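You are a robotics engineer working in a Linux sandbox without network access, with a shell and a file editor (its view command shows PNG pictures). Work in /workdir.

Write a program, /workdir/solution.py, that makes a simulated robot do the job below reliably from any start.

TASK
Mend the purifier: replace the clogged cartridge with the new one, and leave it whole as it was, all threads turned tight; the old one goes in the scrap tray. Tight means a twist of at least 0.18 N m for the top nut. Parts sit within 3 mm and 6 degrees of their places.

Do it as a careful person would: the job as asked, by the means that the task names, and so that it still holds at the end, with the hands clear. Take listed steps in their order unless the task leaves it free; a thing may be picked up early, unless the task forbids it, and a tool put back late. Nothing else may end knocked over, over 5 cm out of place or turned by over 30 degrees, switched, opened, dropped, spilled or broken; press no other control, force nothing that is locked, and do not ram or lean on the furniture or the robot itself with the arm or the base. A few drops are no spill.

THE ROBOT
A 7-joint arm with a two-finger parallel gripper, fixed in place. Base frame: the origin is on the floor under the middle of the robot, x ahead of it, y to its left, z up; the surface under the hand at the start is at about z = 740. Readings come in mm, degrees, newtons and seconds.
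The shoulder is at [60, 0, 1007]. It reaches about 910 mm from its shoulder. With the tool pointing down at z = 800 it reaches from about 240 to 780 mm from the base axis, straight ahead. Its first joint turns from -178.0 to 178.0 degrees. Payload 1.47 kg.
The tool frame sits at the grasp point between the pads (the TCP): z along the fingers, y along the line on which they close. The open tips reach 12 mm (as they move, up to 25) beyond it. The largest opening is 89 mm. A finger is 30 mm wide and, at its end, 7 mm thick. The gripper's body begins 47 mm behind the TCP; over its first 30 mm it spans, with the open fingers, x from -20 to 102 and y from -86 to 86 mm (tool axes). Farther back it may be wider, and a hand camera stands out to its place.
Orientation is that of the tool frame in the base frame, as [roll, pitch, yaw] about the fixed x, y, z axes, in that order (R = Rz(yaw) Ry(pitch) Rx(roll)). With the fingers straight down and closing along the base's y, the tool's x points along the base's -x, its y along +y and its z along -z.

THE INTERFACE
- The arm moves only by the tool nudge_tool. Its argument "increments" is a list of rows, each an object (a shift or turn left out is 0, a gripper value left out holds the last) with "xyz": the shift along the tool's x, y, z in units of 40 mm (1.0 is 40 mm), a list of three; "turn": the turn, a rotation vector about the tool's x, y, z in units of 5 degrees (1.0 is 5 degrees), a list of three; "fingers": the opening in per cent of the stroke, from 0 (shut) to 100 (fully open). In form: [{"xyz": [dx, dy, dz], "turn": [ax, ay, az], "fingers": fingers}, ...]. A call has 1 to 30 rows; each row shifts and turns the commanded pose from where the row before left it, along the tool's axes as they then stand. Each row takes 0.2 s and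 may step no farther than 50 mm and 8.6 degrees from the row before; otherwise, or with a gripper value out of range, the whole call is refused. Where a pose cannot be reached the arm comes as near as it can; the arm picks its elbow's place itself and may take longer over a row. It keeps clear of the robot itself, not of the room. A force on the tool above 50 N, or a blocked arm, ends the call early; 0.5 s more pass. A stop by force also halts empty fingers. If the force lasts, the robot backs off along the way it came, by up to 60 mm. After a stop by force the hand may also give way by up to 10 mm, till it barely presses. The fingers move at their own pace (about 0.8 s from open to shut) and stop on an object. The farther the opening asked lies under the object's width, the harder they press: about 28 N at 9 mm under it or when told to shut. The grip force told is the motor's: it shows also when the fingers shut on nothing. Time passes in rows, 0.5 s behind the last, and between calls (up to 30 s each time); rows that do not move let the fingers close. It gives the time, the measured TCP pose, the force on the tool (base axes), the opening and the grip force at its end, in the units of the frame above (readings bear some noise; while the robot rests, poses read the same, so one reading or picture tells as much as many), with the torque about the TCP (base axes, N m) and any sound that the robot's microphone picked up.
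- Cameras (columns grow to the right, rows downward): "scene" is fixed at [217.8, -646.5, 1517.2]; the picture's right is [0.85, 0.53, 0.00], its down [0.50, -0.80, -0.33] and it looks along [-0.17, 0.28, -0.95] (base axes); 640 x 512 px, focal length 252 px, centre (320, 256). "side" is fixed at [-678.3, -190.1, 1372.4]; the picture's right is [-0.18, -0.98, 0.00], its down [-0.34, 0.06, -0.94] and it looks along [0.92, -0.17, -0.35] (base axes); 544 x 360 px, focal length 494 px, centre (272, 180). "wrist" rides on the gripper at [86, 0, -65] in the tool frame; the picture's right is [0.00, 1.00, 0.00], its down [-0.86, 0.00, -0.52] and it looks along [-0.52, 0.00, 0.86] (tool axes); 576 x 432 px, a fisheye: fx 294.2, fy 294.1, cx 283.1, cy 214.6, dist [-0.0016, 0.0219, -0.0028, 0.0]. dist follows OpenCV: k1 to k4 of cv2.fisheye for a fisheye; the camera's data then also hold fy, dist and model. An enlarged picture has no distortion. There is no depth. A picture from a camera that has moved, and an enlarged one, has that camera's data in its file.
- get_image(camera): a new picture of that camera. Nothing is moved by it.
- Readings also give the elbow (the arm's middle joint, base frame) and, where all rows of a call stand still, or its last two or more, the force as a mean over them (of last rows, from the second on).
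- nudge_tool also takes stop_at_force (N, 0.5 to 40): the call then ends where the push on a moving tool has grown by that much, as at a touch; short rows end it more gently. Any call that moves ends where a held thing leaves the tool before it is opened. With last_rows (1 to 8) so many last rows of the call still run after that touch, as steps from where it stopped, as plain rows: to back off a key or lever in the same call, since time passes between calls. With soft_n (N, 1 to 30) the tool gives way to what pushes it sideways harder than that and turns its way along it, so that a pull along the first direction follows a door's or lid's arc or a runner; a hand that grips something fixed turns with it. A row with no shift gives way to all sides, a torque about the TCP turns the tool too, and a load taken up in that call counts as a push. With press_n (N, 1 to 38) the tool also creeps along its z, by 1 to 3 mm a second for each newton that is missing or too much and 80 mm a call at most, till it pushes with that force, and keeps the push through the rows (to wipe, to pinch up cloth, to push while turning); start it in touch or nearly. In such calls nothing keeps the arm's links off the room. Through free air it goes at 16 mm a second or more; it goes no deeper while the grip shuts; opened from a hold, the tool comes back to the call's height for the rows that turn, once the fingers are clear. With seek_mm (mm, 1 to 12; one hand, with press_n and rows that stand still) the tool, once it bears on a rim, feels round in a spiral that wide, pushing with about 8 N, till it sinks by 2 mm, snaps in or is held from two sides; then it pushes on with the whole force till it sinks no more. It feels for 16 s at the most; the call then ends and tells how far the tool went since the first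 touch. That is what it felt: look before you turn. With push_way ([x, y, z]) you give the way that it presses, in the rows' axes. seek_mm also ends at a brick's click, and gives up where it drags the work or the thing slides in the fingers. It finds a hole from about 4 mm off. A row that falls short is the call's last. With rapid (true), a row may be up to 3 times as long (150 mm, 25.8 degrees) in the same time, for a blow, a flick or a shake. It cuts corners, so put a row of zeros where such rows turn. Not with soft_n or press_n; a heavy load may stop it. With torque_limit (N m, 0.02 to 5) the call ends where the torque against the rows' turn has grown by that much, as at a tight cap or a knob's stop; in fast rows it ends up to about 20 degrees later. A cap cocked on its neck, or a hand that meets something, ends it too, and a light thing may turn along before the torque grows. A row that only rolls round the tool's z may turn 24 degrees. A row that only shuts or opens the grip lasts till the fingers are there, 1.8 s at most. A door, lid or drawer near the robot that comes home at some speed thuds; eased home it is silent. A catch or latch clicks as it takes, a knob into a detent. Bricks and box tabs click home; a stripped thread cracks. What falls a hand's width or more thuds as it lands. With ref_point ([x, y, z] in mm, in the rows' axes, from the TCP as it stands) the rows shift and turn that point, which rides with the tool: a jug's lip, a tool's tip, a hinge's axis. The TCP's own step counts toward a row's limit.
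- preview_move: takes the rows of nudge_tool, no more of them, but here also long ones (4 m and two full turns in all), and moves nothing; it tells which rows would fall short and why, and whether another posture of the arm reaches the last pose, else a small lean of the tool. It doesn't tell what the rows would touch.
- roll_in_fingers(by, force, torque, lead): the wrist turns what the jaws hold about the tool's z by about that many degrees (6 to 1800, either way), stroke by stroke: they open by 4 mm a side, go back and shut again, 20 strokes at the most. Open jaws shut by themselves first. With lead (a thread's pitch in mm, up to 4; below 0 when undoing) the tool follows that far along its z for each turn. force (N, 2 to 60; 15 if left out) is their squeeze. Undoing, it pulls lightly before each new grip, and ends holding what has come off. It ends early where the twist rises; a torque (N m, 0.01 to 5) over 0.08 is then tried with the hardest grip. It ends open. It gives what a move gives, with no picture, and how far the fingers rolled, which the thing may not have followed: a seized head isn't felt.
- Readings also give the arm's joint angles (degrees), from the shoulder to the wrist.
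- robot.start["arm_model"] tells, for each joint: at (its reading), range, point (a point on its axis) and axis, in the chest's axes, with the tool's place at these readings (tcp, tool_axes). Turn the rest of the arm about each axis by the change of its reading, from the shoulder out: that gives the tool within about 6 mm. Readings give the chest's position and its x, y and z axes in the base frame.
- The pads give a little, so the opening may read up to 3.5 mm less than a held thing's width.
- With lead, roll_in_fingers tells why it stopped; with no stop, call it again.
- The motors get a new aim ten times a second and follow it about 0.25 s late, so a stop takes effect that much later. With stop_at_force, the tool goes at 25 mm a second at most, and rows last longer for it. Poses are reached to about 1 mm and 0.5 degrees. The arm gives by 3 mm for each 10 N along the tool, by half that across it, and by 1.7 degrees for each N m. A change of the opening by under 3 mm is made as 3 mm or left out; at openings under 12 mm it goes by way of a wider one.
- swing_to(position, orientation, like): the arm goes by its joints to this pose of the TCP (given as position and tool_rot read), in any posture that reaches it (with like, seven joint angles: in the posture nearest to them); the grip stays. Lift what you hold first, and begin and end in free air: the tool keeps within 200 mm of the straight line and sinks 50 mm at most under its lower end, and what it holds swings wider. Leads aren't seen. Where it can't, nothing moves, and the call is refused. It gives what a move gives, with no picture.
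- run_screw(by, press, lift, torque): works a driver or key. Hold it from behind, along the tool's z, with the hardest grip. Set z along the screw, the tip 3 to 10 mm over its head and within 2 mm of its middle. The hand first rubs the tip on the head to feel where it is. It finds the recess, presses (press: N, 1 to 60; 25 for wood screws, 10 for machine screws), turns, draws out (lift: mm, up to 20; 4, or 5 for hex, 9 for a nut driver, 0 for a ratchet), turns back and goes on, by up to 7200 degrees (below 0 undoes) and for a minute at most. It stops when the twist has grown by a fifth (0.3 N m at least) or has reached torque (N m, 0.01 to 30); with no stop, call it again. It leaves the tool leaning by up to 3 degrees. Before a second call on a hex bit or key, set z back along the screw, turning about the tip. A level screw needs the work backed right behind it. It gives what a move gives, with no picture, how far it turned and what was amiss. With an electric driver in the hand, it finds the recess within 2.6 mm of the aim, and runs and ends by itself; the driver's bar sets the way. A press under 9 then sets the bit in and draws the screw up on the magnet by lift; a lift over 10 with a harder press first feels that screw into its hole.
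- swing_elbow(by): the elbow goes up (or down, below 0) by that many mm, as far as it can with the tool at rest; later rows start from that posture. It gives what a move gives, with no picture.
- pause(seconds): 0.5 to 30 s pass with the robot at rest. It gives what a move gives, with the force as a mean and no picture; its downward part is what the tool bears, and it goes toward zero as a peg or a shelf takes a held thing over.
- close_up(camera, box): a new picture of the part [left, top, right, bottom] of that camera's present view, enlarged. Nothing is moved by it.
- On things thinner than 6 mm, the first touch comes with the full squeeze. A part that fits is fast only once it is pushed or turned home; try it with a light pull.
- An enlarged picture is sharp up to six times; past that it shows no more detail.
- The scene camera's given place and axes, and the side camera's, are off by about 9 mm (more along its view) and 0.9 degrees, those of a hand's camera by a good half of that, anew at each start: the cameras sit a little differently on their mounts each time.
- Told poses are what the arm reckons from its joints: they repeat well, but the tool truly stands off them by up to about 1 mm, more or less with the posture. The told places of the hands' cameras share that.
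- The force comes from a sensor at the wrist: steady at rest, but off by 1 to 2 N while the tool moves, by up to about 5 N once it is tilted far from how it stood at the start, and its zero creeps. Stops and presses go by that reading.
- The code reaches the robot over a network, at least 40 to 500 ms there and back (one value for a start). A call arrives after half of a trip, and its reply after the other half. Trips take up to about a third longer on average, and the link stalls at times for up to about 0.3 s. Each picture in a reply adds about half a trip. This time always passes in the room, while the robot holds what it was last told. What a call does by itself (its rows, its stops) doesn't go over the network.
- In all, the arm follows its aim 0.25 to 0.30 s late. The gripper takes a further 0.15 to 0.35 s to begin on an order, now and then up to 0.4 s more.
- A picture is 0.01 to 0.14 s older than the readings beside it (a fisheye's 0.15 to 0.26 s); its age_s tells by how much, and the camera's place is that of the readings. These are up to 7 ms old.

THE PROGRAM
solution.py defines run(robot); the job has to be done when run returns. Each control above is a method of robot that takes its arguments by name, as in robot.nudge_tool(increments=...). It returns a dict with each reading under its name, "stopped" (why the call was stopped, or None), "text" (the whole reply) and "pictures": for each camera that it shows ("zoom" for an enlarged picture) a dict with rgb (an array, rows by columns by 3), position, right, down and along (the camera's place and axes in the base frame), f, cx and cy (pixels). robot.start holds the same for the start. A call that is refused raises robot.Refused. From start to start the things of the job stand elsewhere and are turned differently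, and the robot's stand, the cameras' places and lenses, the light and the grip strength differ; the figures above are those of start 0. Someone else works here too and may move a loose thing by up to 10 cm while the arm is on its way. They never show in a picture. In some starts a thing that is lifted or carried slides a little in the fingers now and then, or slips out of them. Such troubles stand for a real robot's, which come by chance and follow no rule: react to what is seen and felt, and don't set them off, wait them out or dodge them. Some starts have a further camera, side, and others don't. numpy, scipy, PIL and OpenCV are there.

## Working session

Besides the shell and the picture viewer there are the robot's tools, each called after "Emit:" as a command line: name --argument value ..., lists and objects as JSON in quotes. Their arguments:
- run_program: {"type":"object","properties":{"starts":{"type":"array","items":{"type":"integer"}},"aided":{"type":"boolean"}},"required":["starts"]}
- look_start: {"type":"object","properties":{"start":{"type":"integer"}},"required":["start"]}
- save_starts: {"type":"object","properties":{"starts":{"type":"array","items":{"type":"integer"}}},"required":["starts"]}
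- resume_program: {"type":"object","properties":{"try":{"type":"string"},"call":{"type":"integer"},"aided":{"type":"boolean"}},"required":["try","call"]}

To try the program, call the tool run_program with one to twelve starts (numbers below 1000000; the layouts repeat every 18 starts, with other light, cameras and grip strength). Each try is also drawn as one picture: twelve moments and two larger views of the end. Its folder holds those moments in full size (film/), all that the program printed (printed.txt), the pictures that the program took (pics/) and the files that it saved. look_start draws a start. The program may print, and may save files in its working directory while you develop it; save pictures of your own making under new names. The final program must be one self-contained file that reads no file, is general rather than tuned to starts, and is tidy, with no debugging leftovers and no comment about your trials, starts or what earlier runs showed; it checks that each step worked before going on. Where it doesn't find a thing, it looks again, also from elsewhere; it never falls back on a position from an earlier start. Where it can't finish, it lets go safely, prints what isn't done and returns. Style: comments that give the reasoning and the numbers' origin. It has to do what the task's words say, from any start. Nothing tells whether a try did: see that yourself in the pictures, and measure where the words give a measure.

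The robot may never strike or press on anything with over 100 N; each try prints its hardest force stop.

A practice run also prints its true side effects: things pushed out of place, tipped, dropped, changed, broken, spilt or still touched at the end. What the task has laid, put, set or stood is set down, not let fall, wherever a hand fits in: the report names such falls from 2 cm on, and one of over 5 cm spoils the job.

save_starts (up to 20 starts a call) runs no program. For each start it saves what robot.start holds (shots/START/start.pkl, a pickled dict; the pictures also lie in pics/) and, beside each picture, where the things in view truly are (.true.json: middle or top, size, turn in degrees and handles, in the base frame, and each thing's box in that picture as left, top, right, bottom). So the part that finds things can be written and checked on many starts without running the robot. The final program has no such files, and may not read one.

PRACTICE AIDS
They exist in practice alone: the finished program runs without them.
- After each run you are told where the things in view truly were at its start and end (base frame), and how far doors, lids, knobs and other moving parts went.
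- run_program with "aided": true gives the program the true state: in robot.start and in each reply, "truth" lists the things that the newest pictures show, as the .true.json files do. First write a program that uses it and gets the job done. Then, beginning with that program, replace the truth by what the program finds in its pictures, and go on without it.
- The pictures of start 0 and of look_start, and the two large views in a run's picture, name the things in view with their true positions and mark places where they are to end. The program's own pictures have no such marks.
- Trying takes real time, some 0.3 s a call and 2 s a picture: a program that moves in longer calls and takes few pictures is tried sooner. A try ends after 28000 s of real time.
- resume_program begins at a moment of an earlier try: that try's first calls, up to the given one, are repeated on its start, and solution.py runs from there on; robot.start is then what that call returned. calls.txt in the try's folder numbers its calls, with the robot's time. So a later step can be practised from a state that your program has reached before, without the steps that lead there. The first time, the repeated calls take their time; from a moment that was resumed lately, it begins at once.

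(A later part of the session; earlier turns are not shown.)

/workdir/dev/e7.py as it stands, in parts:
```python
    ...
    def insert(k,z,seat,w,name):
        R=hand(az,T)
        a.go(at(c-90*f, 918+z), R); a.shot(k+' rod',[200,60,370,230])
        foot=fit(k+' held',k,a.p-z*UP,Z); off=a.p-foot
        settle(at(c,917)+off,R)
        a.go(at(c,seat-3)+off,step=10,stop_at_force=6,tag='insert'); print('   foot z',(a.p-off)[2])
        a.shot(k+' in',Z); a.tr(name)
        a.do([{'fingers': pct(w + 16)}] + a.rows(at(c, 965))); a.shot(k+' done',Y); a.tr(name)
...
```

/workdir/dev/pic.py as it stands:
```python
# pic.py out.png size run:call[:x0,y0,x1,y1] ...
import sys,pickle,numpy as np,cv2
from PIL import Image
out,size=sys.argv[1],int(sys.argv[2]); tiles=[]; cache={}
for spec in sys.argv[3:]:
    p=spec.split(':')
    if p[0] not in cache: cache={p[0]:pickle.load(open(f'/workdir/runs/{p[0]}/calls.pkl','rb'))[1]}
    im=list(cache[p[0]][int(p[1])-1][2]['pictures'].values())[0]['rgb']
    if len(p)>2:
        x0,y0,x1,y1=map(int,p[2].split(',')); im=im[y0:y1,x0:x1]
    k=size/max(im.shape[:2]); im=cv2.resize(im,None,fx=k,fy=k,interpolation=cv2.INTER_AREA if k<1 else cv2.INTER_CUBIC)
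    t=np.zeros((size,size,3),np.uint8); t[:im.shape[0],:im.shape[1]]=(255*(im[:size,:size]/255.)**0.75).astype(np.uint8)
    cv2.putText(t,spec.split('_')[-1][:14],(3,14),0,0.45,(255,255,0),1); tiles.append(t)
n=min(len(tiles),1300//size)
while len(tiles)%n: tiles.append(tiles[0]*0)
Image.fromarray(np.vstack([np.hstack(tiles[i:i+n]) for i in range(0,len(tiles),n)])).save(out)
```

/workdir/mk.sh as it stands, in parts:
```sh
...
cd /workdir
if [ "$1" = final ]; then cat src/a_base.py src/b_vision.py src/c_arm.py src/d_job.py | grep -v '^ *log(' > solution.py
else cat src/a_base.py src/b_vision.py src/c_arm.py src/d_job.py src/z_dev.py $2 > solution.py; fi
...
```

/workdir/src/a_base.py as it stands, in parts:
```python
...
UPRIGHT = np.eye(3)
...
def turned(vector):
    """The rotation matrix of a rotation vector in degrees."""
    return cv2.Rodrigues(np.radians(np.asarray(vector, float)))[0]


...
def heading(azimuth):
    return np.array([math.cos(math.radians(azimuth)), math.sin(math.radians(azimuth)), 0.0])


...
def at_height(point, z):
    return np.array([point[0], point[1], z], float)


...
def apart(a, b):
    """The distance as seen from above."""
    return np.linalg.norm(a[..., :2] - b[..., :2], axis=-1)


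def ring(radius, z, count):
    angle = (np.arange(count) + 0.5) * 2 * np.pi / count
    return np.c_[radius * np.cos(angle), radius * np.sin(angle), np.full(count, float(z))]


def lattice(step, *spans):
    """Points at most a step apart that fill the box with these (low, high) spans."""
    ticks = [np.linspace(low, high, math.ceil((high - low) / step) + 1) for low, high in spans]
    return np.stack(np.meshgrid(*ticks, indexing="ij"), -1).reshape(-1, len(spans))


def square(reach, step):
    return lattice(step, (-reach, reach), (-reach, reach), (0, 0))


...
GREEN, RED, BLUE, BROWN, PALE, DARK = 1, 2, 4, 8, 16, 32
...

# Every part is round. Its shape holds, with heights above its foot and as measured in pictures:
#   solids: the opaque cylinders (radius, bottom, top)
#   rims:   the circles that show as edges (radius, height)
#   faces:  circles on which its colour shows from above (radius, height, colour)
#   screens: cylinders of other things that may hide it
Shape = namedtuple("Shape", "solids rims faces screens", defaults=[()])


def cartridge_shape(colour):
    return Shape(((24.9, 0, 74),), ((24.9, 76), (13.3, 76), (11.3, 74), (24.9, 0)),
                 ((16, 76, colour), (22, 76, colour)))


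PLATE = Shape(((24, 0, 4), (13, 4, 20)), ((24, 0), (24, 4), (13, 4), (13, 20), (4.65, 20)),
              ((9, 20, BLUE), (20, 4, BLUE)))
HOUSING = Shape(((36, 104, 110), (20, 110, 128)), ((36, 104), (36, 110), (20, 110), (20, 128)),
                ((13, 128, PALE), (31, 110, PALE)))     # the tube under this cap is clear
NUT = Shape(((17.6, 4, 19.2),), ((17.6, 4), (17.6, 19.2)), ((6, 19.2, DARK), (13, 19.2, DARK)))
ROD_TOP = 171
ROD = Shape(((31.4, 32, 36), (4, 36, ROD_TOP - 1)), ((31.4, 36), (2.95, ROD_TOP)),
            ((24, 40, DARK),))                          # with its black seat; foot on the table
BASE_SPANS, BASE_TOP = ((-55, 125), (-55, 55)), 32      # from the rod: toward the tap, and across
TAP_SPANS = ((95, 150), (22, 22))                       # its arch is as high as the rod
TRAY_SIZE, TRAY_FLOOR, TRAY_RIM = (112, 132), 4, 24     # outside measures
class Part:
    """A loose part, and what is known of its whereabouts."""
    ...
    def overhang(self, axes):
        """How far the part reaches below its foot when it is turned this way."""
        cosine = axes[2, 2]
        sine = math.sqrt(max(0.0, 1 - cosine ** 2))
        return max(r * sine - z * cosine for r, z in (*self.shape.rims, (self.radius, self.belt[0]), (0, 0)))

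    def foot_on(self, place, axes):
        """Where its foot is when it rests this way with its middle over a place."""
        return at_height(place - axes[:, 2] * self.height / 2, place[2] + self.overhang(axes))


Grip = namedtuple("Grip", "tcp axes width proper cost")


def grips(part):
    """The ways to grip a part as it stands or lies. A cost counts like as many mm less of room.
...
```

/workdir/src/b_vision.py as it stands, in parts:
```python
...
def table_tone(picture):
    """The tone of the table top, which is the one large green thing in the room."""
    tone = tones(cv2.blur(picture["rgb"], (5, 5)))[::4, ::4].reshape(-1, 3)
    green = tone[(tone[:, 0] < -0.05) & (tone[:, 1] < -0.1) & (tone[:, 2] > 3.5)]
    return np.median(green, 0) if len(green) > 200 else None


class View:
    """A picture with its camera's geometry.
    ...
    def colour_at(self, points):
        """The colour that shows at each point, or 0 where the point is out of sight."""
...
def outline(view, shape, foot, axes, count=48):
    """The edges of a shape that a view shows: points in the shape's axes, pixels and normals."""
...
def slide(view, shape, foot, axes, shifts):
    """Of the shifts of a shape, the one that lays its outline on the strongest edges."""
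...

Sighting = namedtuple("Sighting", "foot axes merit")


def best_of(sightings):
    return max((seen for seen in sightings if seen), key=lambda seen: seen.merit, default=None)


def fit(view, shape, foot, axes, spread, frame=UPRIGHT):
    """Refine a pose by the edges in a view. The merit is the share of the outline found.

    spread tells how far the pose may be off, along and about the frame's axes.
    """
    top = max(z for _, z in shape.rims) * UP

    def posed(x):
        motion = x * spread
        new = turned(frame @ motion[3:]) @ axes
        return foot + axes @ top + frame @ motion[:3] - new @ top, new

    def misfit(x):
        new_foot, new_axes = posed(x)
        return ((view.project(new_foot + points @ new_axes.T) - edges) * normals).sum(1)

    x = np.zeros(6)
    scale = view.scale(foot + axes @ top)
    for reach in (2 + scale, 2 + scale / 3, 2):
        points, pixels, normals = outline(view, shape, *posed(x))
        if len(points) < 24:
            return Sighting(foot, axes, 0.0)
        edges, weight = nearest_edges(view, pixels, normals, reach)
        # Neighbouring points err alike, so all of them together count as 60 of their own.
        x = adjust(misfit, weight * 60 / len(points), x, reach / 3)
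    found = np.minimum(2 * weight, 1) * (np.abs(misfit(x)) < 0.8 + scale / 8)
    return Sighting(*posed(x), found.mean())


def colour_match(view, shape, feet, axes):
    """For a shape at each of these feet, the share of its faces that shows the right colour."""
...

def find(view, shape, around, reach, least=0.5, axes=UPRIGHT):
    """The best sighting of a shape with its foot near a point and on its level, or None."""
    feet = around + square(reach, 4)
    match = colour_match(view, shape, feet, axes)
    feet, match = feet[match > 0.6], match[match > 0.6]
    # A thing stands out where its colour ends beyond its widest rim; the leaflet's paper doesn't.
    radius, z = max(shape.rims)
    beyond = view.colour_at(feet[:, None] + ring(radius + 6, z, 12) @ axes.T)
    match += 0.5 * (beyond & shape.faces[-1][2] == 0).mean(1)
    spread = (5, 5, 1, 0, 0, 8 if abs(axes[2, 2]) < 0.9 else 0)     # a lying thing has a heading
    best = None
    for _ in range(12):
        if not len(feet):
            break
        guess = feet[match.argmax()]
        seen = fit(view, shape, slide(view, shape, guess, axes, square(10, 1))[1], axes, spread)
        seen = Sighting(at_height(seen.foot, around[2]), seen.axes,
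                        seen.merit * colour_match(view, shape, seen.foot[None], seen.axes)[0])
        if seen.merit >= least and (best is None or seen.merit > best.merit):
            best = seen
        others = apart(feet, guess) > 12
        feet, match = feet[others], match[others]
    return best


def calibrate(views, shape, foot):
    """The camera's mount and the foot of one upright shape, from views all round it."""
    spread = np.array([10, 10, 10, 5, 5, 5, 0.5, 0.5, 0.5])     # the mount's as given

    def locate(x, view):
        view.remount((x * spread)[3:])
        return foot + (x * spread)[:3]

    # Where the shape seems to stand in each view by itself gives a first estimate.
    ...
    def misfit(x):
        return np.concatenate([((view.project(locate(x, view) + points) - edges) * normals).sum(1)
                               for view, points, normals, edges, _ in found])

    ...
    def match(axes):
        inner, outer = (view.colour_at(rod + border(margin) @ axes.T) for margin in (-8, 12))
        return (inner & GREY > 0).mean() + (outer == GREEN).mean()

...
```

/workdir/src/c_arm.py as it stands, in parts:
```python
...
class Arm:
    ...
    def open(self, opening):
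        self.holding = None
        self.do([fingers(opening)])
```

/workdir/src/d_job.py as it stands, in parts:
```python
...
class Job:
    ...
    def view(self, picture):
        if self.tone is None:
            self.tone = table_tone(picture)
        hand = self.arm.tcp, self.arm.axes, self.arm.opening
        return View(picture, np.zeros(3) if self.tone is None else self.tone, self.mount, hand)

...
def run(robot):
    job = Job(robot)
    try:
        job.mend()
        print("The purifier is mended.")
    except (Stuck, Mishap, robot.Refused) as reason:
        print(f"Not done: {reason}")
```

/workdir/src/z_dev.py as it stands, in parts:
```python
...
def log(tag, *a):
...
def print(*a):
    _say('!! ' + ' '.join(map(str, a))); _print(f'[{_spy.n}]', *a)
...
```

```bash
cd /workdir && python3 - <<'EOF'
import pickle
for r,a,b in (('017_start5',17,21),('017_start7',78,84),('017_start9',78,83),('017_start0',113,117)):
    s,c=pickle.load(open(f'runs/{r}/calls.pkl','rb'))
    print(r)
    for i in range(a-1,b):
        x=c[i][2]
        if 'joint angles' in x: print(' ',i+1,c[i][0][:5],c[i][3][:2],x['position'],x['tool_rot'],x['joint angles'])
EOF
```

```text
017_start5
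  17 roll_ ['twist', 'unscrew'] [658.4, -0.9, 929.9] [-180.0, 0.2, 170.5] [-20.4, 28.7, 26.1, 87.4, -13.4, 66.8, -162.4]
  18 roll_ ['twist', 'unscrew'] [659.1, -1.1, 932.4] [179.6, -0.1, -179.3] [-21.8, 29.3, 27.9, 86.5, -13.9, 67.7, -172.4]
  19 roll_ ['twist', 'unscrew'] [658.7, -1.2, 939.0] [179.6, -0.1, -179.4] [-22.0, 29.0, 28.1, 86.0, -13.7, 68.6, -172.4]
  20 nudge ['close', 'pick'] [658.7, -1.2, 938.8] [179.6, -0.1, -179.4] [-22.0, 29.0, 28.1, 86.1, -13.7, 68.5, -172.4]
  21 nudge ['feel', 'pick'] [658.6, -1.2, 945.1] [179.6, -0.1, -179.4] [-22.0, 28.7, 28.2, 85.3, -13.6, 69.5, -172.5]
017_start7
  78 nudge ['move', 'travel'] [530.5, 249.1, 1169.1] [179.8, -30.0, 28.3] [55.3, -12.5, -24.0, 107.4, -7.8, 54.2, 5.1]
  80 nudge ['move', 'travel'] [140.9, -131.3, 999.6] [-179.8, -29.9, -60.0] [6.0, -116.0, -4.1, 169.9, -33.2, 109.8, 51.3]
  82 nudge ['move', 'travel'] [179.0, -214.6, 954.0] [179.8, -30.0, -61.1] [-8.1, -106.8, -36.0, 175.3, -59.6, 90.3, 45.8]
  84 nudge ['move', 'travel'] [158.2, -178.0, 999.1] [-179.9, -29.8, -60.8] [-5.9, -108.1, -18.3, 170.2, -42.6, 97.0, 44.5]
017_start9
  79 nudge ['move', 'travel'] [313.4, -185.6, 1000.5] [-179.8, -30.4, -36.5] [-141.8, 47.7, 142.2, 144.4, 125.1, -61.5, -117.0]
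  81 nudge ['move', 'travel'] [311.3, -185.8, 956.4] [-180.0, -29.7, -36.4] [-143.3, 45.8, 139.5, 150.9, 121.1, -54.9, -112.6]
  83 nudge ['move', 'travel'] [277.8, -161.2, 1000.6] [-180.0, -30.1, -36.4] [-144.8, 54.0, 150.1, 150.3, 128.5, -65.8, -114.8]
017_start0
  114 nudge ['move', 'travel'] [209.9, -485.7, 812.3] [-178.6, -29.9, -73.7] [-78.8, 14.4, 1.6, 143.7, -19.9, -8.3, 16.4]
  116 nudge ['move', 'settle'] [214.9, -489.6, 814.0] [179.4, -30.4, -70.6] [-73.6, 14.8, -3.4, 142.7, -22.9, -8.4, 17.7]
  117 nudge ['move', 'settle'] [217.5, -491.7, 813.2] [-179.3, -30.2, -72.0] [-77.9, 15.2, 1.5, 142.3, -19.3, -7.9, 15.1]
```

```bash
cd /workdir && cat > dev/marks.py <<'EOF'
import pickle,glob,re
out=[]
for d in sorted(glob.glob('/workdir/runs/017_*')):
    L=open(d+'/log.txt').read().split('\n'); s,c=pickle.load(open(d+'/calls.pkl','rb'))
    cal=[l for l in L if l.startswith('  calibrate')][-1]
    nums=[float(x) for x in re.findall(r'-?\d+\.?\d*',cal)]
    n=0
    for k,l in enumerate(L):
        m=re.match(r'(\d+) ',l)
        if m: n=int(m.group(1))
        if l.startswith("{'name'"):
            t=eval(l); pics=[]
            for i in range(n-1,min(n+4,len(c))):
                if c[i][0] in('get_image','close_up'):
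                    j=i-1
                    while c[j][0] in('get_image','close_up'): j-=1
                    r=c[j][2]; tt=[x for x in c[i][2]['truth'] if x['name']==t['name']]
                    pics.append(dict(call=i+1,pic=list(c[i][2]['pictures'].values())[0],pos=r['position'],rot=r['tool_rot'],w=r['width'],truth=c[i][2]['truth'],t=tt[0] if tt else t))
            out.append(dict(run=d.split('/')[-1],t=pics[-1]['t'],pics=pics,rod=nums[:3],mount=nums[4:10],start=s['pictures']['wrist'],over=[x[2]['pictures']['wrist'] for x in c[:12] if x[0]=='get_image'][-1]))
pickle.dump(out,open('/workdir/dev/fallen.pkl','wb'))
for i,o in enumerate(out): print(i,o['run'],o['t']['name'],o['t']['centre'],o['t'].get('tilt'),o['t']['yaw'],[p['call'] for p in o['pics']])
EOF
python3 dev/marks.py; python3 - <<'EOF'
import pickle,subprocess
o=pickle.load(open('/workdir/dev/fallen.pkl','rb'))
sel=sorted([x for x in o if len(x['pics'])==3 and x['t']['centre'][2]>700],key=lambda x:x['t']['name'])
subprocess.run(['python3','/workdir/dev/pic.py','/tmp/a.png','215']+[f"{x['run']}:{x['pics'][2]['call']}" for x in sel])
EOF
```

```text
0 017_start0 clogged cartridge [441.0, 526.0, 25.0] 90 58.0 [79, 81, 83]
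1 017_start0 new cartridge [111.0, -621.0, 778.0] 0 11.0 [107, 109, 111]
2 017_start0 top nut [302.0, -389.0, 750.0] 0 -139.0 [136, 138, 140]
3 017_start1 clogged cartridge [636.0, -552.0, 765.0] 90 84.0 [77, 79, 81]
4 017_start1 new cartridge [519.0, -241.0, 765.0] 90 65.0 [108, 110, 112]
5 017_start1 pressure plate [-52.0, -574.0, 756.0] 125 148.0 [134, 136, 138]
6 017_start1 top nut [374.0, -297.0, 750.0] 0 -130.0 [157, 159, 161]
7 017_start10 clogged cartridge [548.0, 343.0, 778.0] 0 -64.0 [76, 78, 80]
8 017_start10 new cartridge [713.0, -286.0, 765.0] 90 -112.0 [113, 115, 117]
9 017_start10 pressure plate [812.0, -124.0, 750.0] 0 -126.0 [133, 135, 137]
10 017_start12 clogged cartridge [626.0, -159.0, 778.0] 0 -92.0 [74, 76, 78]
11 017_start12 filter housing [-79.0, -701.0, 776.0] 90 170.0 [97, 99, 101]
12 017_start12 pressure plate [-127.0, -578.0, 750.0] 180 79.0 [127, 129, 131]
13 017_start16 clogged cartridge [458.0, 540.0, 765.0] 90 -34.0 [83, 85, 87]
14 017_start16 filter housing [492.0, -147.0, 804.0] 180 -99.0 [103, 105, 107]
15 017_start17 clogged cartridge [713.0, 173.0, 769.0] 90 -92.0 [77, 79, 81]
16 017_start17 filter housing [442.0, -694.0, 776.0] 90 -126.0 [102, 104, 106]
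17 017_start17 new cartridge [702.0, -401.0, 765.0] 90 -121.0 [122, 124, 126]
18 017_start17 pressure plate [532.0, -400.0, 756.0] 125 -112.0 [144, 146, 148]
19 017_start17 top nut [512.0, 31.0, 750.0] 0 -81.0 [164, 166, 168]
20 017_start3 clogged cartridge [423.0, -610.0, 765.0] 90 -163.0 [77, 79, 81]
21 017_start3 filter housing [356.0, -367.0, 804.0] 180 -153.0 [100, 102, 104]
22 017_start3 new cartridge [721.0, 26.0, 765.0] 90 -104.0 [125, 127, 129]
23 017_start3 pressure plate [697.0, -239.0, 756.0] 125 113.0 [150, 152, 154]
24 017_start4 clogged cartridge [544.0, 337.0, 778.0] 0 -66.0 [86, 88, 90]
25 017_start4 filter housing [613.0, 554.0, 776.0] 90 -15.0 [108, 110, 112]
26 017_start4 new cartridge [609.0, -269.0, 778.0] 0 -38.0 [131, 133, 135]
27 017_start4 pressure plate [901.0, -64.0, 751.0] 4 21.0 [156, 158, 160]
28 017_start4 top nut [505.0, -80.0, 750.0] 0 -130.0 [179, 181, 183]
29 017_start7 clogged cartridge [153.0, -168.0, 70.0] 91 -158.0 [79, 81, 83]
30 017_start9 clogged cartridge [346.0, -211.0, 765.0] 90 -75.0 [78, 80, 82]
```

View /tmp/a.png

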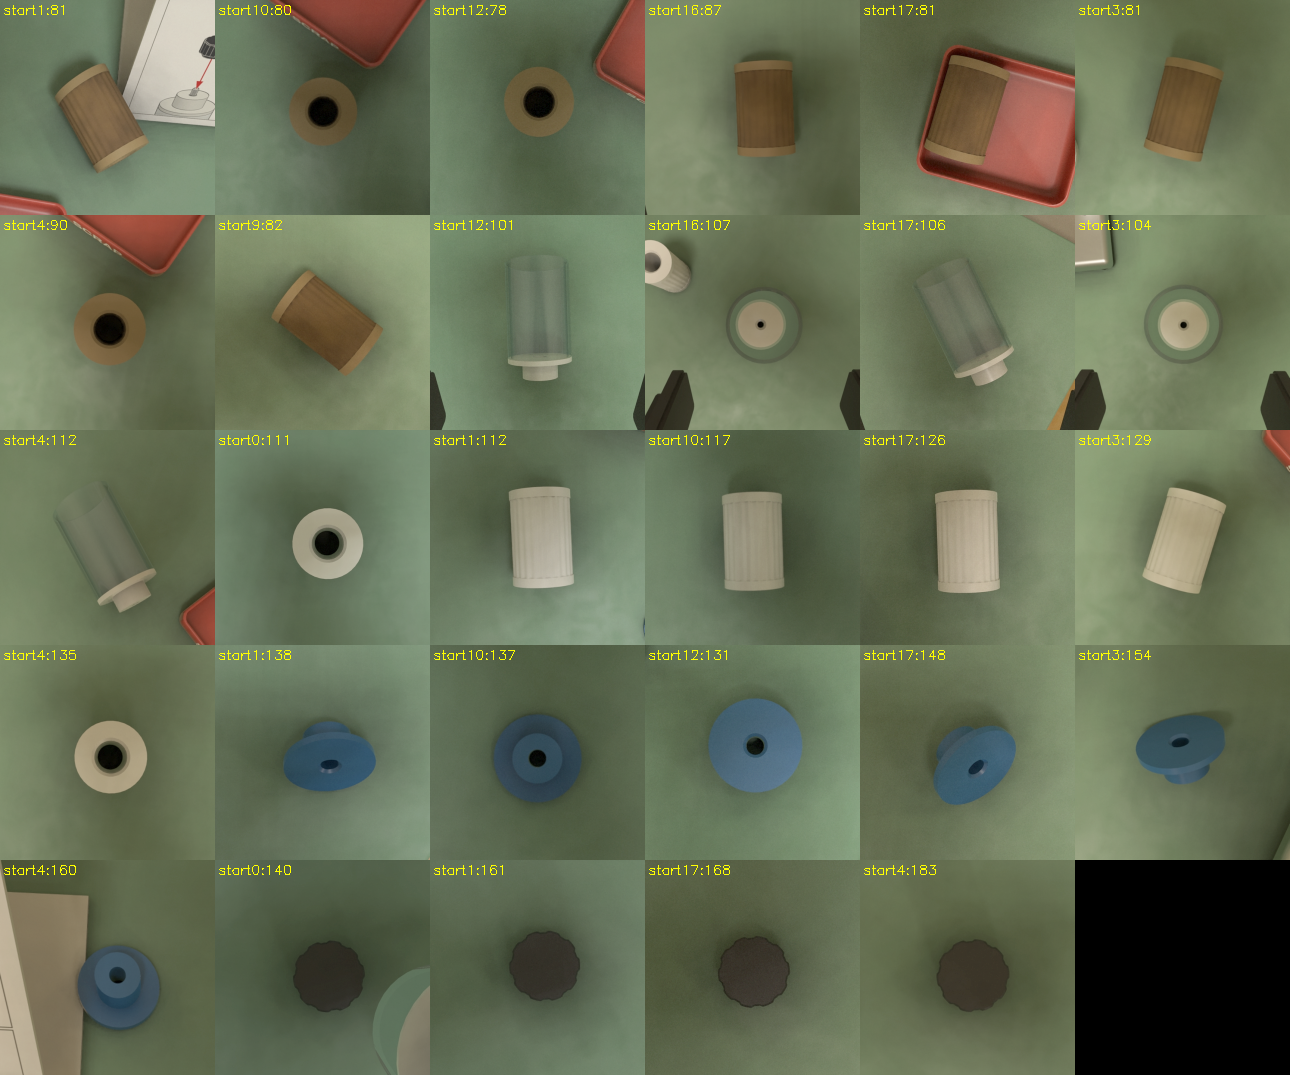

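```bash
cd /workdir && python3 - <<'EOF'
def sub(path, a, b):
    s = open(path).read(); assert s.count(a) == 1, (path, a, s.count(a)); open(path, 'w').write(s.replace(a, b))
A='src/a_base.py'
s=open(A).read()
i,j=s.index('# Every part is round.'),s.index('ROD_TOP = 171')
s=s[:i]+'''# Every part is round. Its shape holds, with heights above its foot and as measured in pictures:
#   solids:  the opaque cylinders (radius, bottom, top)
#   rims:    the circles that show as edges (radius, height)
#   faces:   circles just under its surface, on which its colour shows (radius, height, colour)
#   screens: cylinders of other things that may hide it
#   slack:   how far its true outline strays from the round one
Shape = namedtuple("Shape", "solids rims faces screens slack", defaults=[(), 0.12])


def cartridge_shape(colour):
    rims = [(24.9, 0), (13.3, 0), (11.3, 2), (11.3, 74), (13.3, 76), (24.9, 76)]
    return Shape([(24.9, 2, 74)], rims, [(16, 73, colour), (22, 73, colour), (22, 4, colour)])


PLATE = Shape([(24, 0, 4), (13, 4, 20)],
              [(4.65, 0), (24, 0), (24, 4), (13, 4), (13, 20), (4.65, 20)],
              [(9, 18, BLUE), (20, 2, BLUE)])
HOUSING = Shape([(36, 104, 110), (20, 110, 128)],       # the tube under this cap is clear
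                [(4.65, 104), (36, 104), (36, 110), (20, 110), (20, 128)],
                [(13, 122, PALE), (30, 107, PALE)])
NUT = Shape([(12.5, 0, 4), (17.4, 4, 19.6)], [(4.65, 0), (12.5, 0), (17.4, 4), (17.4, 19.6)],
            [(7, 16, DARK), (13, 16, DARK)], slack=0.6)     # it is fluted
'''+s[j:]
s=s.replace('''ROD = Shape(((31.4, 32, 36), (4, 36, ROD_TOP - 1)), ((31.4, 36), (2.95, ROD_TOP)),
            ((24, 40, DARK),))                          # with its black seat; foot on the table''','''ROD = Shape([(31.4, 32, 36), (4, 36, ROD_TOP - 1)], [(31.4, 36), (2.95, ROD_TOP)],
            [(24, 40, DARK)])                           # with its black seat; foot on the table''')
s=s.replace('''def square(reach, step):
    return lattice(step, (-reach, reach), (-reach, reach), (0, 0))
''','''def square(reach, step=4):
    return lattice(step, (-reach, reach), (-reach, reach), (0, 0))
''')
s=s.replace('''    def foot_on(self, place, axes):
        """Where its foot is when it rests this way with its middle over a place."""
        return at_height(place - axes[:, 2] * self.height / 2, place[2] + self.overhang(axes))
''','''    def foot_on(self, place, axes):
        """Where its foot is when it rests this way with its middle over a place."""
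        return place + at_height(-axes[:, 2] * self.height / 2, self.overhang(axes))

    def rests(self):
        """Its axes in all the ways that it can come to rest, in steps of 15 degrees."""
        return [UPRIGHT] + [turned(tilt * heading(azimuth)) for tilt in self.tilts
                            for azimuth in range(0, 360 if tilt < 180 else 1, 15)]
''')
open(A,'w').write(s)

B='src/b_vision.py'
s=open(B).read()
s=s.replace('Sighting = namedtuple("Sighting", "foot axes merit")','Sighting = namedtuple("Sighting", "foot axes merit size", defaults=[0, 0])')
s=s.replace('''    """Refine a pose by the edges in a view. The merit is the share of the outline found.
''','''    """Refine a pose by the edges in a view. The merit is the share found of the outline's points.
''')
s=s.replace('''    for reach in (2 + scale, 2 + scale / 3, 2):
        points, pixels, normals = outline(view, shape, *posed(x))
        if len(points) < 24:
            return Sighting(foot, axes, 0.0)
''','''    slack = shape.slack * scale
    for reach in 2 + slack + np.array([scale, scale / 3, 0]):
        points, pixels, normals = outline(view, shape, *posed(x))
        if len(points) < 24:
            return Sighting(foot, axes)
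''')
s=s.replace('''    found = np.minimum(2 * weight, 1) * (np.abs(misfit(x)) < 0.8 + scale / 8)
    return Sighting(*posed(x), found.mean())
''','''    found = np.minimum(2 * weight, 1) * (np.abs(misfit(x)) < 0.8 + slack)
    return Sighting(*posed(x), found.mean(), len(points))
''')
i,j=s.index('def find(view'),s.index('def calibrate(')
s=s[:i]+'''def find(view, shape, feet, least=0.5, axes=UPRIGHT, guesses=12):
    """The best sighting of a shape with its foot near one of these points, or None."""
    radius, z, colour = shape.faces[0]
    feet = feet[(view.colour_at(feet[:, None] + ring(radius, z, 3) @ axes.T) & colour).any(1)]
    match = colour_match(view, shape, feet, axes)
    feet, match = feet[match > 0.6], match[match > 0.6]
    # A thing stands out where its colour ends beyond its widest rim; the leaflet's paper doesn't.
    radius, z = max(shape.rims)
    beyond = view.colour_at(feet[:, None] + ring(radius + 6, z, 12) @ axes.T)
    match += 0.5 * (beyond & shape.faces[-1][2] == 0).mean(1)
    spread = (5, 5, 1, 0, 0, 8 if abs(axes[2, 2]) < 0.9 else 0)     # a lying thing has a heading
    sightings = []
    while len(feet) and len(sightings) < guesses:
        guess = feet[match.argmax()]
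        seen = fit(view, shape, slide(view, shape, guess, axes, square(10, 1))[1], axes, spread)
        merit = seen.merit * colour_match(view, shape, seen.foot[None], seen.axes)[0]
        sightings.append(seen._replace(foot=at_height(seen.foot, guess[2]), merit=merit))
        others = (apart(feet, guess) > 12) | (feet[:, 2] != guess[2])
        feet, match = feet[others], match[others]
    return max((seen for seen in sightings if seen.merit >= least), key=lambda seen: seen.merit, default=None)


'''+s[j:]
i,j=s.index('def best_of('),s.index('def fit(view')
s=s[:i]+s[j:]
open(B,'w').write(s)
EOF
cat > dev/t2.py <<'EOF'
import sys,pickle,time; sys.path.insert(0,'/workdir/dev')
import numpy as np
exec(open('/workdir/src/a_base.py').read()+open('/workdir/src/b_vision.py').read())
np.set_printoptions(precision=1,suppress=True,linewidth=200)
P={'clogged cartridge':Part('o',cartridge_shape(BROWN),40,82,49.6,30,(0,76),(90,)),'new cartridge':Part('n',cartridge_shape(PALE),40,82,49.6,30,(0,76),(90,)),
'pressure plate':Part('p',PLATE,116,35,26,30,(0,4),(124.5,180)),'filter housing':Part('h',HOUSING,32,100,72,30,(0,110),(90,180)),'top nut':Part('t',NUT,160,26.5,35.4,0,(4,19),(90,180))}
def mkview(o,p):
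    tone=table_tone(o['start']); 
    if tone is None: tone=table_tone(o['over'])
    return View(p['pic'],tone,np.array(o['mount']),(np.array(p['pos']),Rotation.from_euler('xyz',p['rot'],degrees=True).as_matrix(),p['w']))
if __name__=='__main__':
  O=pickle.load(open('/workdir/dev/fallen.pkl','rb'))
  which=[int(x) for x in sys.argv[1].split(',')]
  for i,o in enumerate(O):
    if o['t']['centre'][2]<700 or (len(sys.argv)>2 and not any(a in o['t']['name'] for a in sys.argv[2:])): continue
    part=P[o['t']['name']]
    for k in which:
        if k>=len(o['pics']): continue
        p=o['pics'][k]; v=mkview(o,p); c=np.array(p['t']['centre']); t0=time.time()
        places=at_height(c+[5,-7,0],o['rod'][2])+square(24 if k==2 else 100)
        res={}
        for ax in part.rests():
            s=find(v,part.shape,part.foot_on(places,ax),0.1,ax,4)
            if s:
                tilt=round(math.degrees(math.acos(np.clip(ax[2,2],-1,1)))); mid=s.foot+s.axes[:,2]*part.height/2
                res.setdefault(tilt,[]).append((s.merit,s.size,round(float(apart(mid,c)),1),round(math.degrees(math.atan2(s.axes[1,2],s.axes[0,2])))))
        txt=''
        for tilt,l in res.items():
            l.sort(reverse=True); b=l[0]; txt+=f" | {tilt}: {b[0]:.2f} n{b[1]} e{b[2]} h{b[3]}"
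            other=[x for x in l if abs((x[3]-b[3]+180)%360-180)>20 and (part.name not in 'on' or abs((x[3]-b[3])%360-180)>20)]
            if other: txt+=f" ({other[0][0]:.2f})"
        print(i,part.name,p['t'].get('tilt'),k,txt,f'{time.time()-t0:.1f}s')
EOF
python3 dev/t2.py 2
```

```text
1 n 0 2  | 0: 0.95 n144 e1.3 h0 0.6s
2 t 0 2  | 0: 1.00 n48 e1.2 h0 | 90: 0.33 n88 e7.0 h-48 (0.33) | 180: 0.23 n144 e1.1 h-90 1.4s
3 o 90 2  | 90: 0.41 n205 e0.1 h178 (0.15) 1.8s
4 n 90 2  | 90: 0.54 n122 e0.3 h155 (0.16) 1.4s
5 p 125 2  | 0: 0.15 n144 e6.8 h0 | 124: 0.49 n146 e2.4 h-91 (0.30) | 125: 0.46 n145 e2.3 h-100 (0.22) | 180: 0.21 n96 e7.8 h-90 1.7s
6 t 0 2  | 0: 1.00 n48 e0.6 h0 | 90: 0.40 n83 e4.3 h-165 (0.35) | 180: 0.26 n144 e0.5 h-90 1.3s
7 o 0 2  | 0: 0.95 n144 e0.6 h0 0.6s
8 n 90 2  | 90: 0.28 n124 e6.7 h-22 (0.15) 1.4s
9 p 0 2  | 0: 0.85 n144 e1.6 h0 | 124: 0.31 n144 e8.2 h72 (0.28) | 125: 0.30 n146 e5.8 h-105 (0.29) | 180: 0.39 n96 e1.3 h-90 1.7s
10 o 0 2  | 0: 0.96 n144 e0.9 h0 | 90: 0.11 n156 e27.1 h90 0.7s
11 h 90 2  | 90: 0.29 n149 e8.6 h89 (0.20) 0.8s
12 p 180 2  | 0: 0.24 n144 e1.8 h0 | 124: 0.33 n144 e9.6 h163 (0.33) | 125: 0.34 n144 e6.2 h-150 (0.34) | 180: 0.93 n96 e1.5 h-90 1.8s
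13 o 90 2  | 90: 0.52 n125 e1.4 h-124 (0.15) 1.5s
14 h 180 2  | 0: 0.28 n96 e1.5 h0 | 90: 0.30 n151 e36.4 h-150 (0.28) | 180: 0.99 n96 e0.4 h-90 0.5s
15 o 90 2  | 0: 0.16 n144 e21.8 h0 | 90: 0.56 n120 e7.9 h178 (0.21) 1.5s
16 h 90 2  | 90: 0.33 n149 e5.3 h148 (0.21) | 180: 0.11 n104 e35.5 h-90 0.6s
17 n 90 2  | 90: 0.52 n120 e0.9 h149 (0.22) 1.4s
18 p 125 2  | 0: 0.13 n144 e6.6 h0 | 124: 0.47 n145 e1.4 h2 (0.29) | 125: 0.46 n145 e2.6 h8 (0.21) | 180: 0.20 n96 e3.8 h-90 1.8s
19 t 0 2  | 0: 1.00 n48 e1.1 h0 | 90: 0.53 n83 e4.4 h-120 (0.50) | 180: 0.37 n144 e1.1 h-90 1.5s
20 o 90 2  | 90: 0.55 n124 e0.3 h-74 (0.19) 1.5s
21 h 180 2  | 0: 0.13 n96 e4.0 h0 | 90: 0.29 n152 e35.8 h165 (0.28) | 180: 1.00 n96 e0.6 h-90 0.6s
22 n 90 2  | 90: 0.54 n124 e0.4 h-15 (0.18) 1.5s
23 p 125 2  | 0: 0.15 n144 e8.0 h0 | 125: 0.27 n143 e14.8 h-7 (0.21) | 124: 0.48 n146 e2.0 h169 (0.32) | 180: 0.20 n96 e8.5 h-90 1.7s
24 o 0 2  | 0: 0.96 n144 e0.7 h0 0.6s
25 h 90 2  | 90: 0.66 n144 e1.9 h-105 (0.14) | 180: 0.12 n115 e31.7 h-90 0.6s
26 n 0 2  | 0: 0.92 n144 e2.0 h0 0.5s
27 p 4 2  | 0: 0.65 n199 e1.9 h0 | 124: 0.39 n120 e2.8 h4 (0.23) | 125: 0.40 n120 e3.1 h9 (0.27) | 180: 0.36 n120 e2.1 h-90 1.7s
28 t 0 2  | 0: 1.00 n48 e0.9 h0 | 90: 0.34 n83 e5.6 h-75 (0.33) | 180: 0.23 n144 e0.9 h-90 1.5s
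30 o 90 2  | 90: 0.51 n122 e0.4 h16 (0.18) 1.4s
```

```bash
cd /workdir && ls && wc -l src/*.py && cat mk.sh && cat src/a_base.py
```

```text
__pycache__
dev
mk.sh
old
pics
runs
shots
solution.py
src
start0
summ.py
  237 src/a_base.py
  305 src/b_vision.py
  169 src/c_arm.py
  481 src/d_job.py
   58 src/z_dev.py
 1250 total
#!/bin/sh
# mk.sh dev|final
cd /workdir
if [ "$1" = final ]; then cat src/a_base.py src/b_vision.py src/c_arm.py src/d_job.py | grep -v '^ *log(' > solution.py
else cat src/a_base.py src/b_vision.py src/c_arm.py src/d_job.py src/z_dev.py $2 > solution.py; fi
python3 -m py_compile solution.py && wc -l solution.py
"""Mend the purifier: swap its clogged cartridge for the new one.

The purifier is a stack on an upright rod: cartridge, pressure plate, housing and a top nut,
which is the only threaded part. The program takes the stack apart, stands the old cartridge in
the scrap tray, builds the stack up again with the new one and tightens the nut.

Things are found with the hand camera, by their colours and outlines, anew before each grip and
each release. Lengths are in mm, angles in degrees and forces in newtons. A part's place is that
of its foot, the middle of its underside.
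"""
import math
from collections import namedtuple

import cv2
import numpy as np
from scipy import ndimage
from scipy.spatial.transform import Rotation

UP = np.array([0.0, 0.0, 1.0])
UPRIGHT = np.eye(3)
SHOULDER = np.array([60.0, 0.0, 0.0])   # the first joint's axis, from the robot's data
TABLE_Z = 740.0                         # as given; the pictures refine it


class Mishap(Exception):
    """A step did not work, but may at another attempt."""


class Stuck(Exception):
    """The job cannot go on."""


# ------------------------------------------------------------------------------------ geometry

def unit(vector):
    return vector / np.linalg.norm(vector, axis=-1, keepdims=True)


def turned(vector):
    """The rotation matrix of a rotation vector in degrees."""
    return cv2.Rodrigues(np.radians(np.asarray(vector, float)))[0]


def turn_of(matrix):
    return Rotation.from_matrix(matrix).as_rotvec(degrees=True)


def heading(azimuth):
    return np.array([math.cos(math.radians(azimuth)), math.sin(math.radians(azimuth)), 0.0])


def azimuth_of(point):
    """The direction in which the arm reaches out to a point."""
    return math.degrees(math.atan2(point[1] - SHOULDER[1], point[0] - SHOULDER[0]))


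def at_height(point, z):
    return np.array([point[0], point[1], z], float)


def short_of(point, distance):
    """The point moved toward the robot."""
    return point - distance * heading(azimuth_of(point))


def apart(a, b):
    """The distance as seen from above."""
    return np.linalg.norm(a[..., :2] - b[..., :2], axis=-1)


def ring(radius, z, count):
    angle = (np.arange(count) + 0.5) * 2 * np.pi / count
    return np.c_[radius * np.cos(angle), radius * np.sin(angle), np.full(count, float(z))]


def lattice(step, *spans):
    """Points at most a step apart that fill the box with these (low, high) spans."""
    ticks = [np.linspace(low, high, math.ceil((high - low) / step) + 1) for low, high in spans]
    return np.stack(np.meshgrid(*ticks, indexing="ij"), -1).reshape(-1, len(spans))


def square(reach, step=4):
    return lattice(step, (-reach, reach), (-reach, reach), (0, 0))


def hand_axes(azimuth, lean=0.0, roll=0.0):
    """Tool axes with the fingers down, their tips leaning ahead and the camera on the far side.

    With the camera there, the last joint is in the middle of its range.
    """
    return Rotation.from_euler("ZYZ", [azimuth, 180 - lean, 180 + roll], degrees=True).as_matrix()


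def tip_reach(opening):
    """How far the finger tips pass the TCP. They swing on links: 12 mm when open, 25 at most."""
    return math.sqrt(55 ** 2 - (opening / 2 - 9) ** 2) - 30


def hand_points(opening):
    """Points that fill the hand, in tool axes, after the given measures of fingers and body."""
    half = opening / 2
    boxes = (((-15, 15), (half, half + 10), (-10, 25)),     # finger ends
             ((-15, 15), (half, half + 25), (-47, -10)),    # fingers
             ((-20, 20), (0, half + 42), (-77, -47)),       # their links
             ((40, 102), (0, 25), (-90, -47)),              # camera
             ((-40, 40), (0, 65), (-170, -77)))             # body
    wrist = lattice(30, (-125, 45), (0, 60), (-300, -200))  # round the arm's sixth joint
    side = np.vstack([lattice(12, *box) for box in boxes] + [wrist])
    return np.vstack([side, side * [1, -1, 1]])


# -------------------------------------------------------------------------------------- things

# A colour is told by log(red / green) and log(blue / green), less the same of the table top.
# That cancels the light's and the camera's cast. The values are measured on the things.
GREEN, RED, BLUE, BROWN, PALE, DARK = 1, 2, 4, 8, 16, 32
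GREY = PALE | DARK
HUES = {GREEN: (0, 0), RED: (1.09, 0.05), BLUE: (-0.15, 0.44), BROWN: (0.40, -0.24),
        GREY: (0.23, 0.12)}

# Every part is round. Its shape holds, with heights above its foot and as measured in pictures:
#   solids:  the opaque cylinders (radius, bottom, top)
#   rims:    the circles that show as edges (radius, height)
#   faces:   circles just under its surface, on which its colour shows (radius, height, colour)
#   screens: cylinders of other things that may hide it
#   slack:   how far its true outline strays from the round one
Shape = namedtuple("Shape", "solids rims faces screens slack", defaults=[(), 0.12])


def cartridge_shape(colour):
    rims = [(24.9, 0), (13.3, 0), (11.3, 2), (11.3, 74), (13.3, 76), (24.9, 76)]
    return Shape([(24.9, 2, 74)], rims, [(16, 73, colour), (22, 73, colour), (22, 4, colour)])


PLATE = Shape([(24, 0, 4), (13, 4, 20)],
              [(4.65, 0), (24, 0), (24, 4), (13, 4), (13, 20), (4.65, 20)],
              [(9, 18, BLUE), (20, 2, BLUE)])
HOUSING = Shape([(36, 104, 110), (20, 110, 128)],       # the tube under this cap is clear
                [(4.65, 104), (36, 104), (36, 110), (20, 110), (20, 128)],
                [(13, 122, PALE), (30, 107, PALE)])
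NUT = Shape([(12.5, 0, 4), (17.4, 4, 19.6)], [(4.65, 0), (12.5, 0), (17.4, 4), (17.4, 19.6)],
            [(7, 16, DARK), (13, 16, DARK)], slack=0.6)     # it is fluted
ROD_TOP = 171
ROD = Shape([(31.4, 32, 36), (4, 36, ROD_TOP - 1)], [(31.4, 36), (2.95, ROD_TOP)],
            [(24, 40, DARK)])                           # with its black seat; foot on the table
BASE_SPANS, BASE_TOP = ((-55, 125), (-55, 55)), 32      # from the rod: toward the tap, and across
TAP_SPANS = ((95, 150), (22, 22))                       # its arch is as high as the rod
TRAY_SIZE, TRAY_FLOOR, TRAY_RIM = (112, 132), 4, 24     # outside measures


class Part:
    """A loose part, and what is known of its whereabouts."""

    def __init__(self, name, shape, seat, grip, width, lean, belt, tilts):
        self.name, self.shape = name, shape
        self.seat = seat        # the foot's height over the table in the whole purifier
        self.grip = grip        # the TCP's height over the foot
        self.width = width      # the width that the fingers close on
        self.lean = lean        # the hand's, in that grip
        self.belt = belt        # the heights between which it is that wide
        self.tilts = tilts      # those at which it can come to rest after a fall
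        self.radius = max(radius for radius, _ in shape.rims)
        self.height = max(z for _, z in shape.rims)
        self.foot, self.axes = None, UPRIGHT
        self.fallen = False     # whether it is unknown which way up it is

    def middle(self):
        return self.foot + self.axes[:, 2] * self.height / 2

    def overhang(self, axes):
        """How far the part reaches below its foot when it is turned this way."""
        cosine = axes[2, 2]
        sine = math.sqrt(max(0.0, 1 - cosine ** 2))
        return max(r * sine - z * cosine for r, z in (*self.shape.rims, (self.radius, self.belt[0]), (0, 0)))

    def foot_on(self, place, axes):
        """Where its foot is when it rests this way with its middle over a place."""
        return place + at_height(-axes[:, 2] * self.height / 2, self.overhang(axes))

    def rests(self):
        """Its axes in all the ways that it can come to rest, in steps of 15 degrees."""
        return [UPRIGHT] + [turned(tilt * heading(azimuth)) for tilt in self.tilts
                            for azimuth in range(0, 360 if tilt < 180 else 1, 15)]


Grip = namedtuple("Grip", "tcp axes width proper cost")


def grips(part):
    """The ways to grip a part as it stands or lies. A cost counts like as many mm less of room.

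    A part that has fallen over is gripped with the hand leaning back, and the camera toward the
    part's top: leaning ahead then turns it toward upright.
    """
    axis, outward = part.axes[:, 2], azimuth_of(part.foot)
    turns = {turn: abs(turn) / 20 for turn in range(-80, 81, 20)}
    low, high = part.belt
    if axis[2] > 0.9:
        along, width, leans = part.grip, part.width, {part.lean: 0, 45: 6}
    else:
        # It is taken by its widest belt, 12 mm from the end that the hand's body must pass.
        inset = min(12, (high - low) / 2)
        along, width, leans = low + inset, 2 * part.radius, {-30: 0, -15: 3, 0: 6, 25: 9}
        if axis[2] > -0.9:
            # The last joint lacks a few degrees of a half turn; the fingers then line the part up.
            turn = (math.degrees(math.atan2(axis[1], axis[0])) - outward + 180) % 360 - 180
            along, turns = high - inset, {np.clip(turn, -168, 168): 0}
    point, floor = part.foot + along * axis, part.foot[2] - part.overhang(part.axes)
    for lean, lean_cost in leans.items():
        for turn, turn_cost in turns.items():
            axes = hand_axes(outward + turn, lean)
            # The hand stays back as far as keeps the corners of the tips 2 mm off the floor.
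            corner = point[2] + tip_reach(width) * axes[2, 2] - 15 * abs(axes[2, 0])
            back = max(0, (floor + 2 - corner) / -axes[2, 2])
            proper = axis[2] > 0.9 and (lean == 0 or part.lean > 0)
            yield Grip(point - back * axes[:, 2], axes, width, proper, lean_cost + turn_cost)


def stacked(parts):
    """The shape of the rod with these parts on it."""
    def raised(part):
        return Shape([(r, low + part.seat, top + part.seat) for r, low, top in part.shape.solids],
                     [(r, z + part.seat) for r, z in part.shape.rims],
                     [(r, z + part.seat, colour) for r, z, colour in part.shape.faces])

    shapes = [ROD] + [raised(part) for part in parts]
    if any(part.shape is HOUSING for part in parts):
        # What lies in the housing shows only dimly, and the nut hides the rod's tip.
        tip = [] if parts[-1].shape is NUT else [Shape(ROD.solids[1:], ROD.rims[1:], ())]
        shapes = tip + shapes[3:]
    faces = list(shapes[-1].faces)
    if parts and parts[-1].shape is NUT:
        faces += shapes[-2].faces[1:]
    return Shape(sum((list(shape.solids) for shape in shapes), []),
                 sum((list(shape.rims) for shape in shapes), []), faces)
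```

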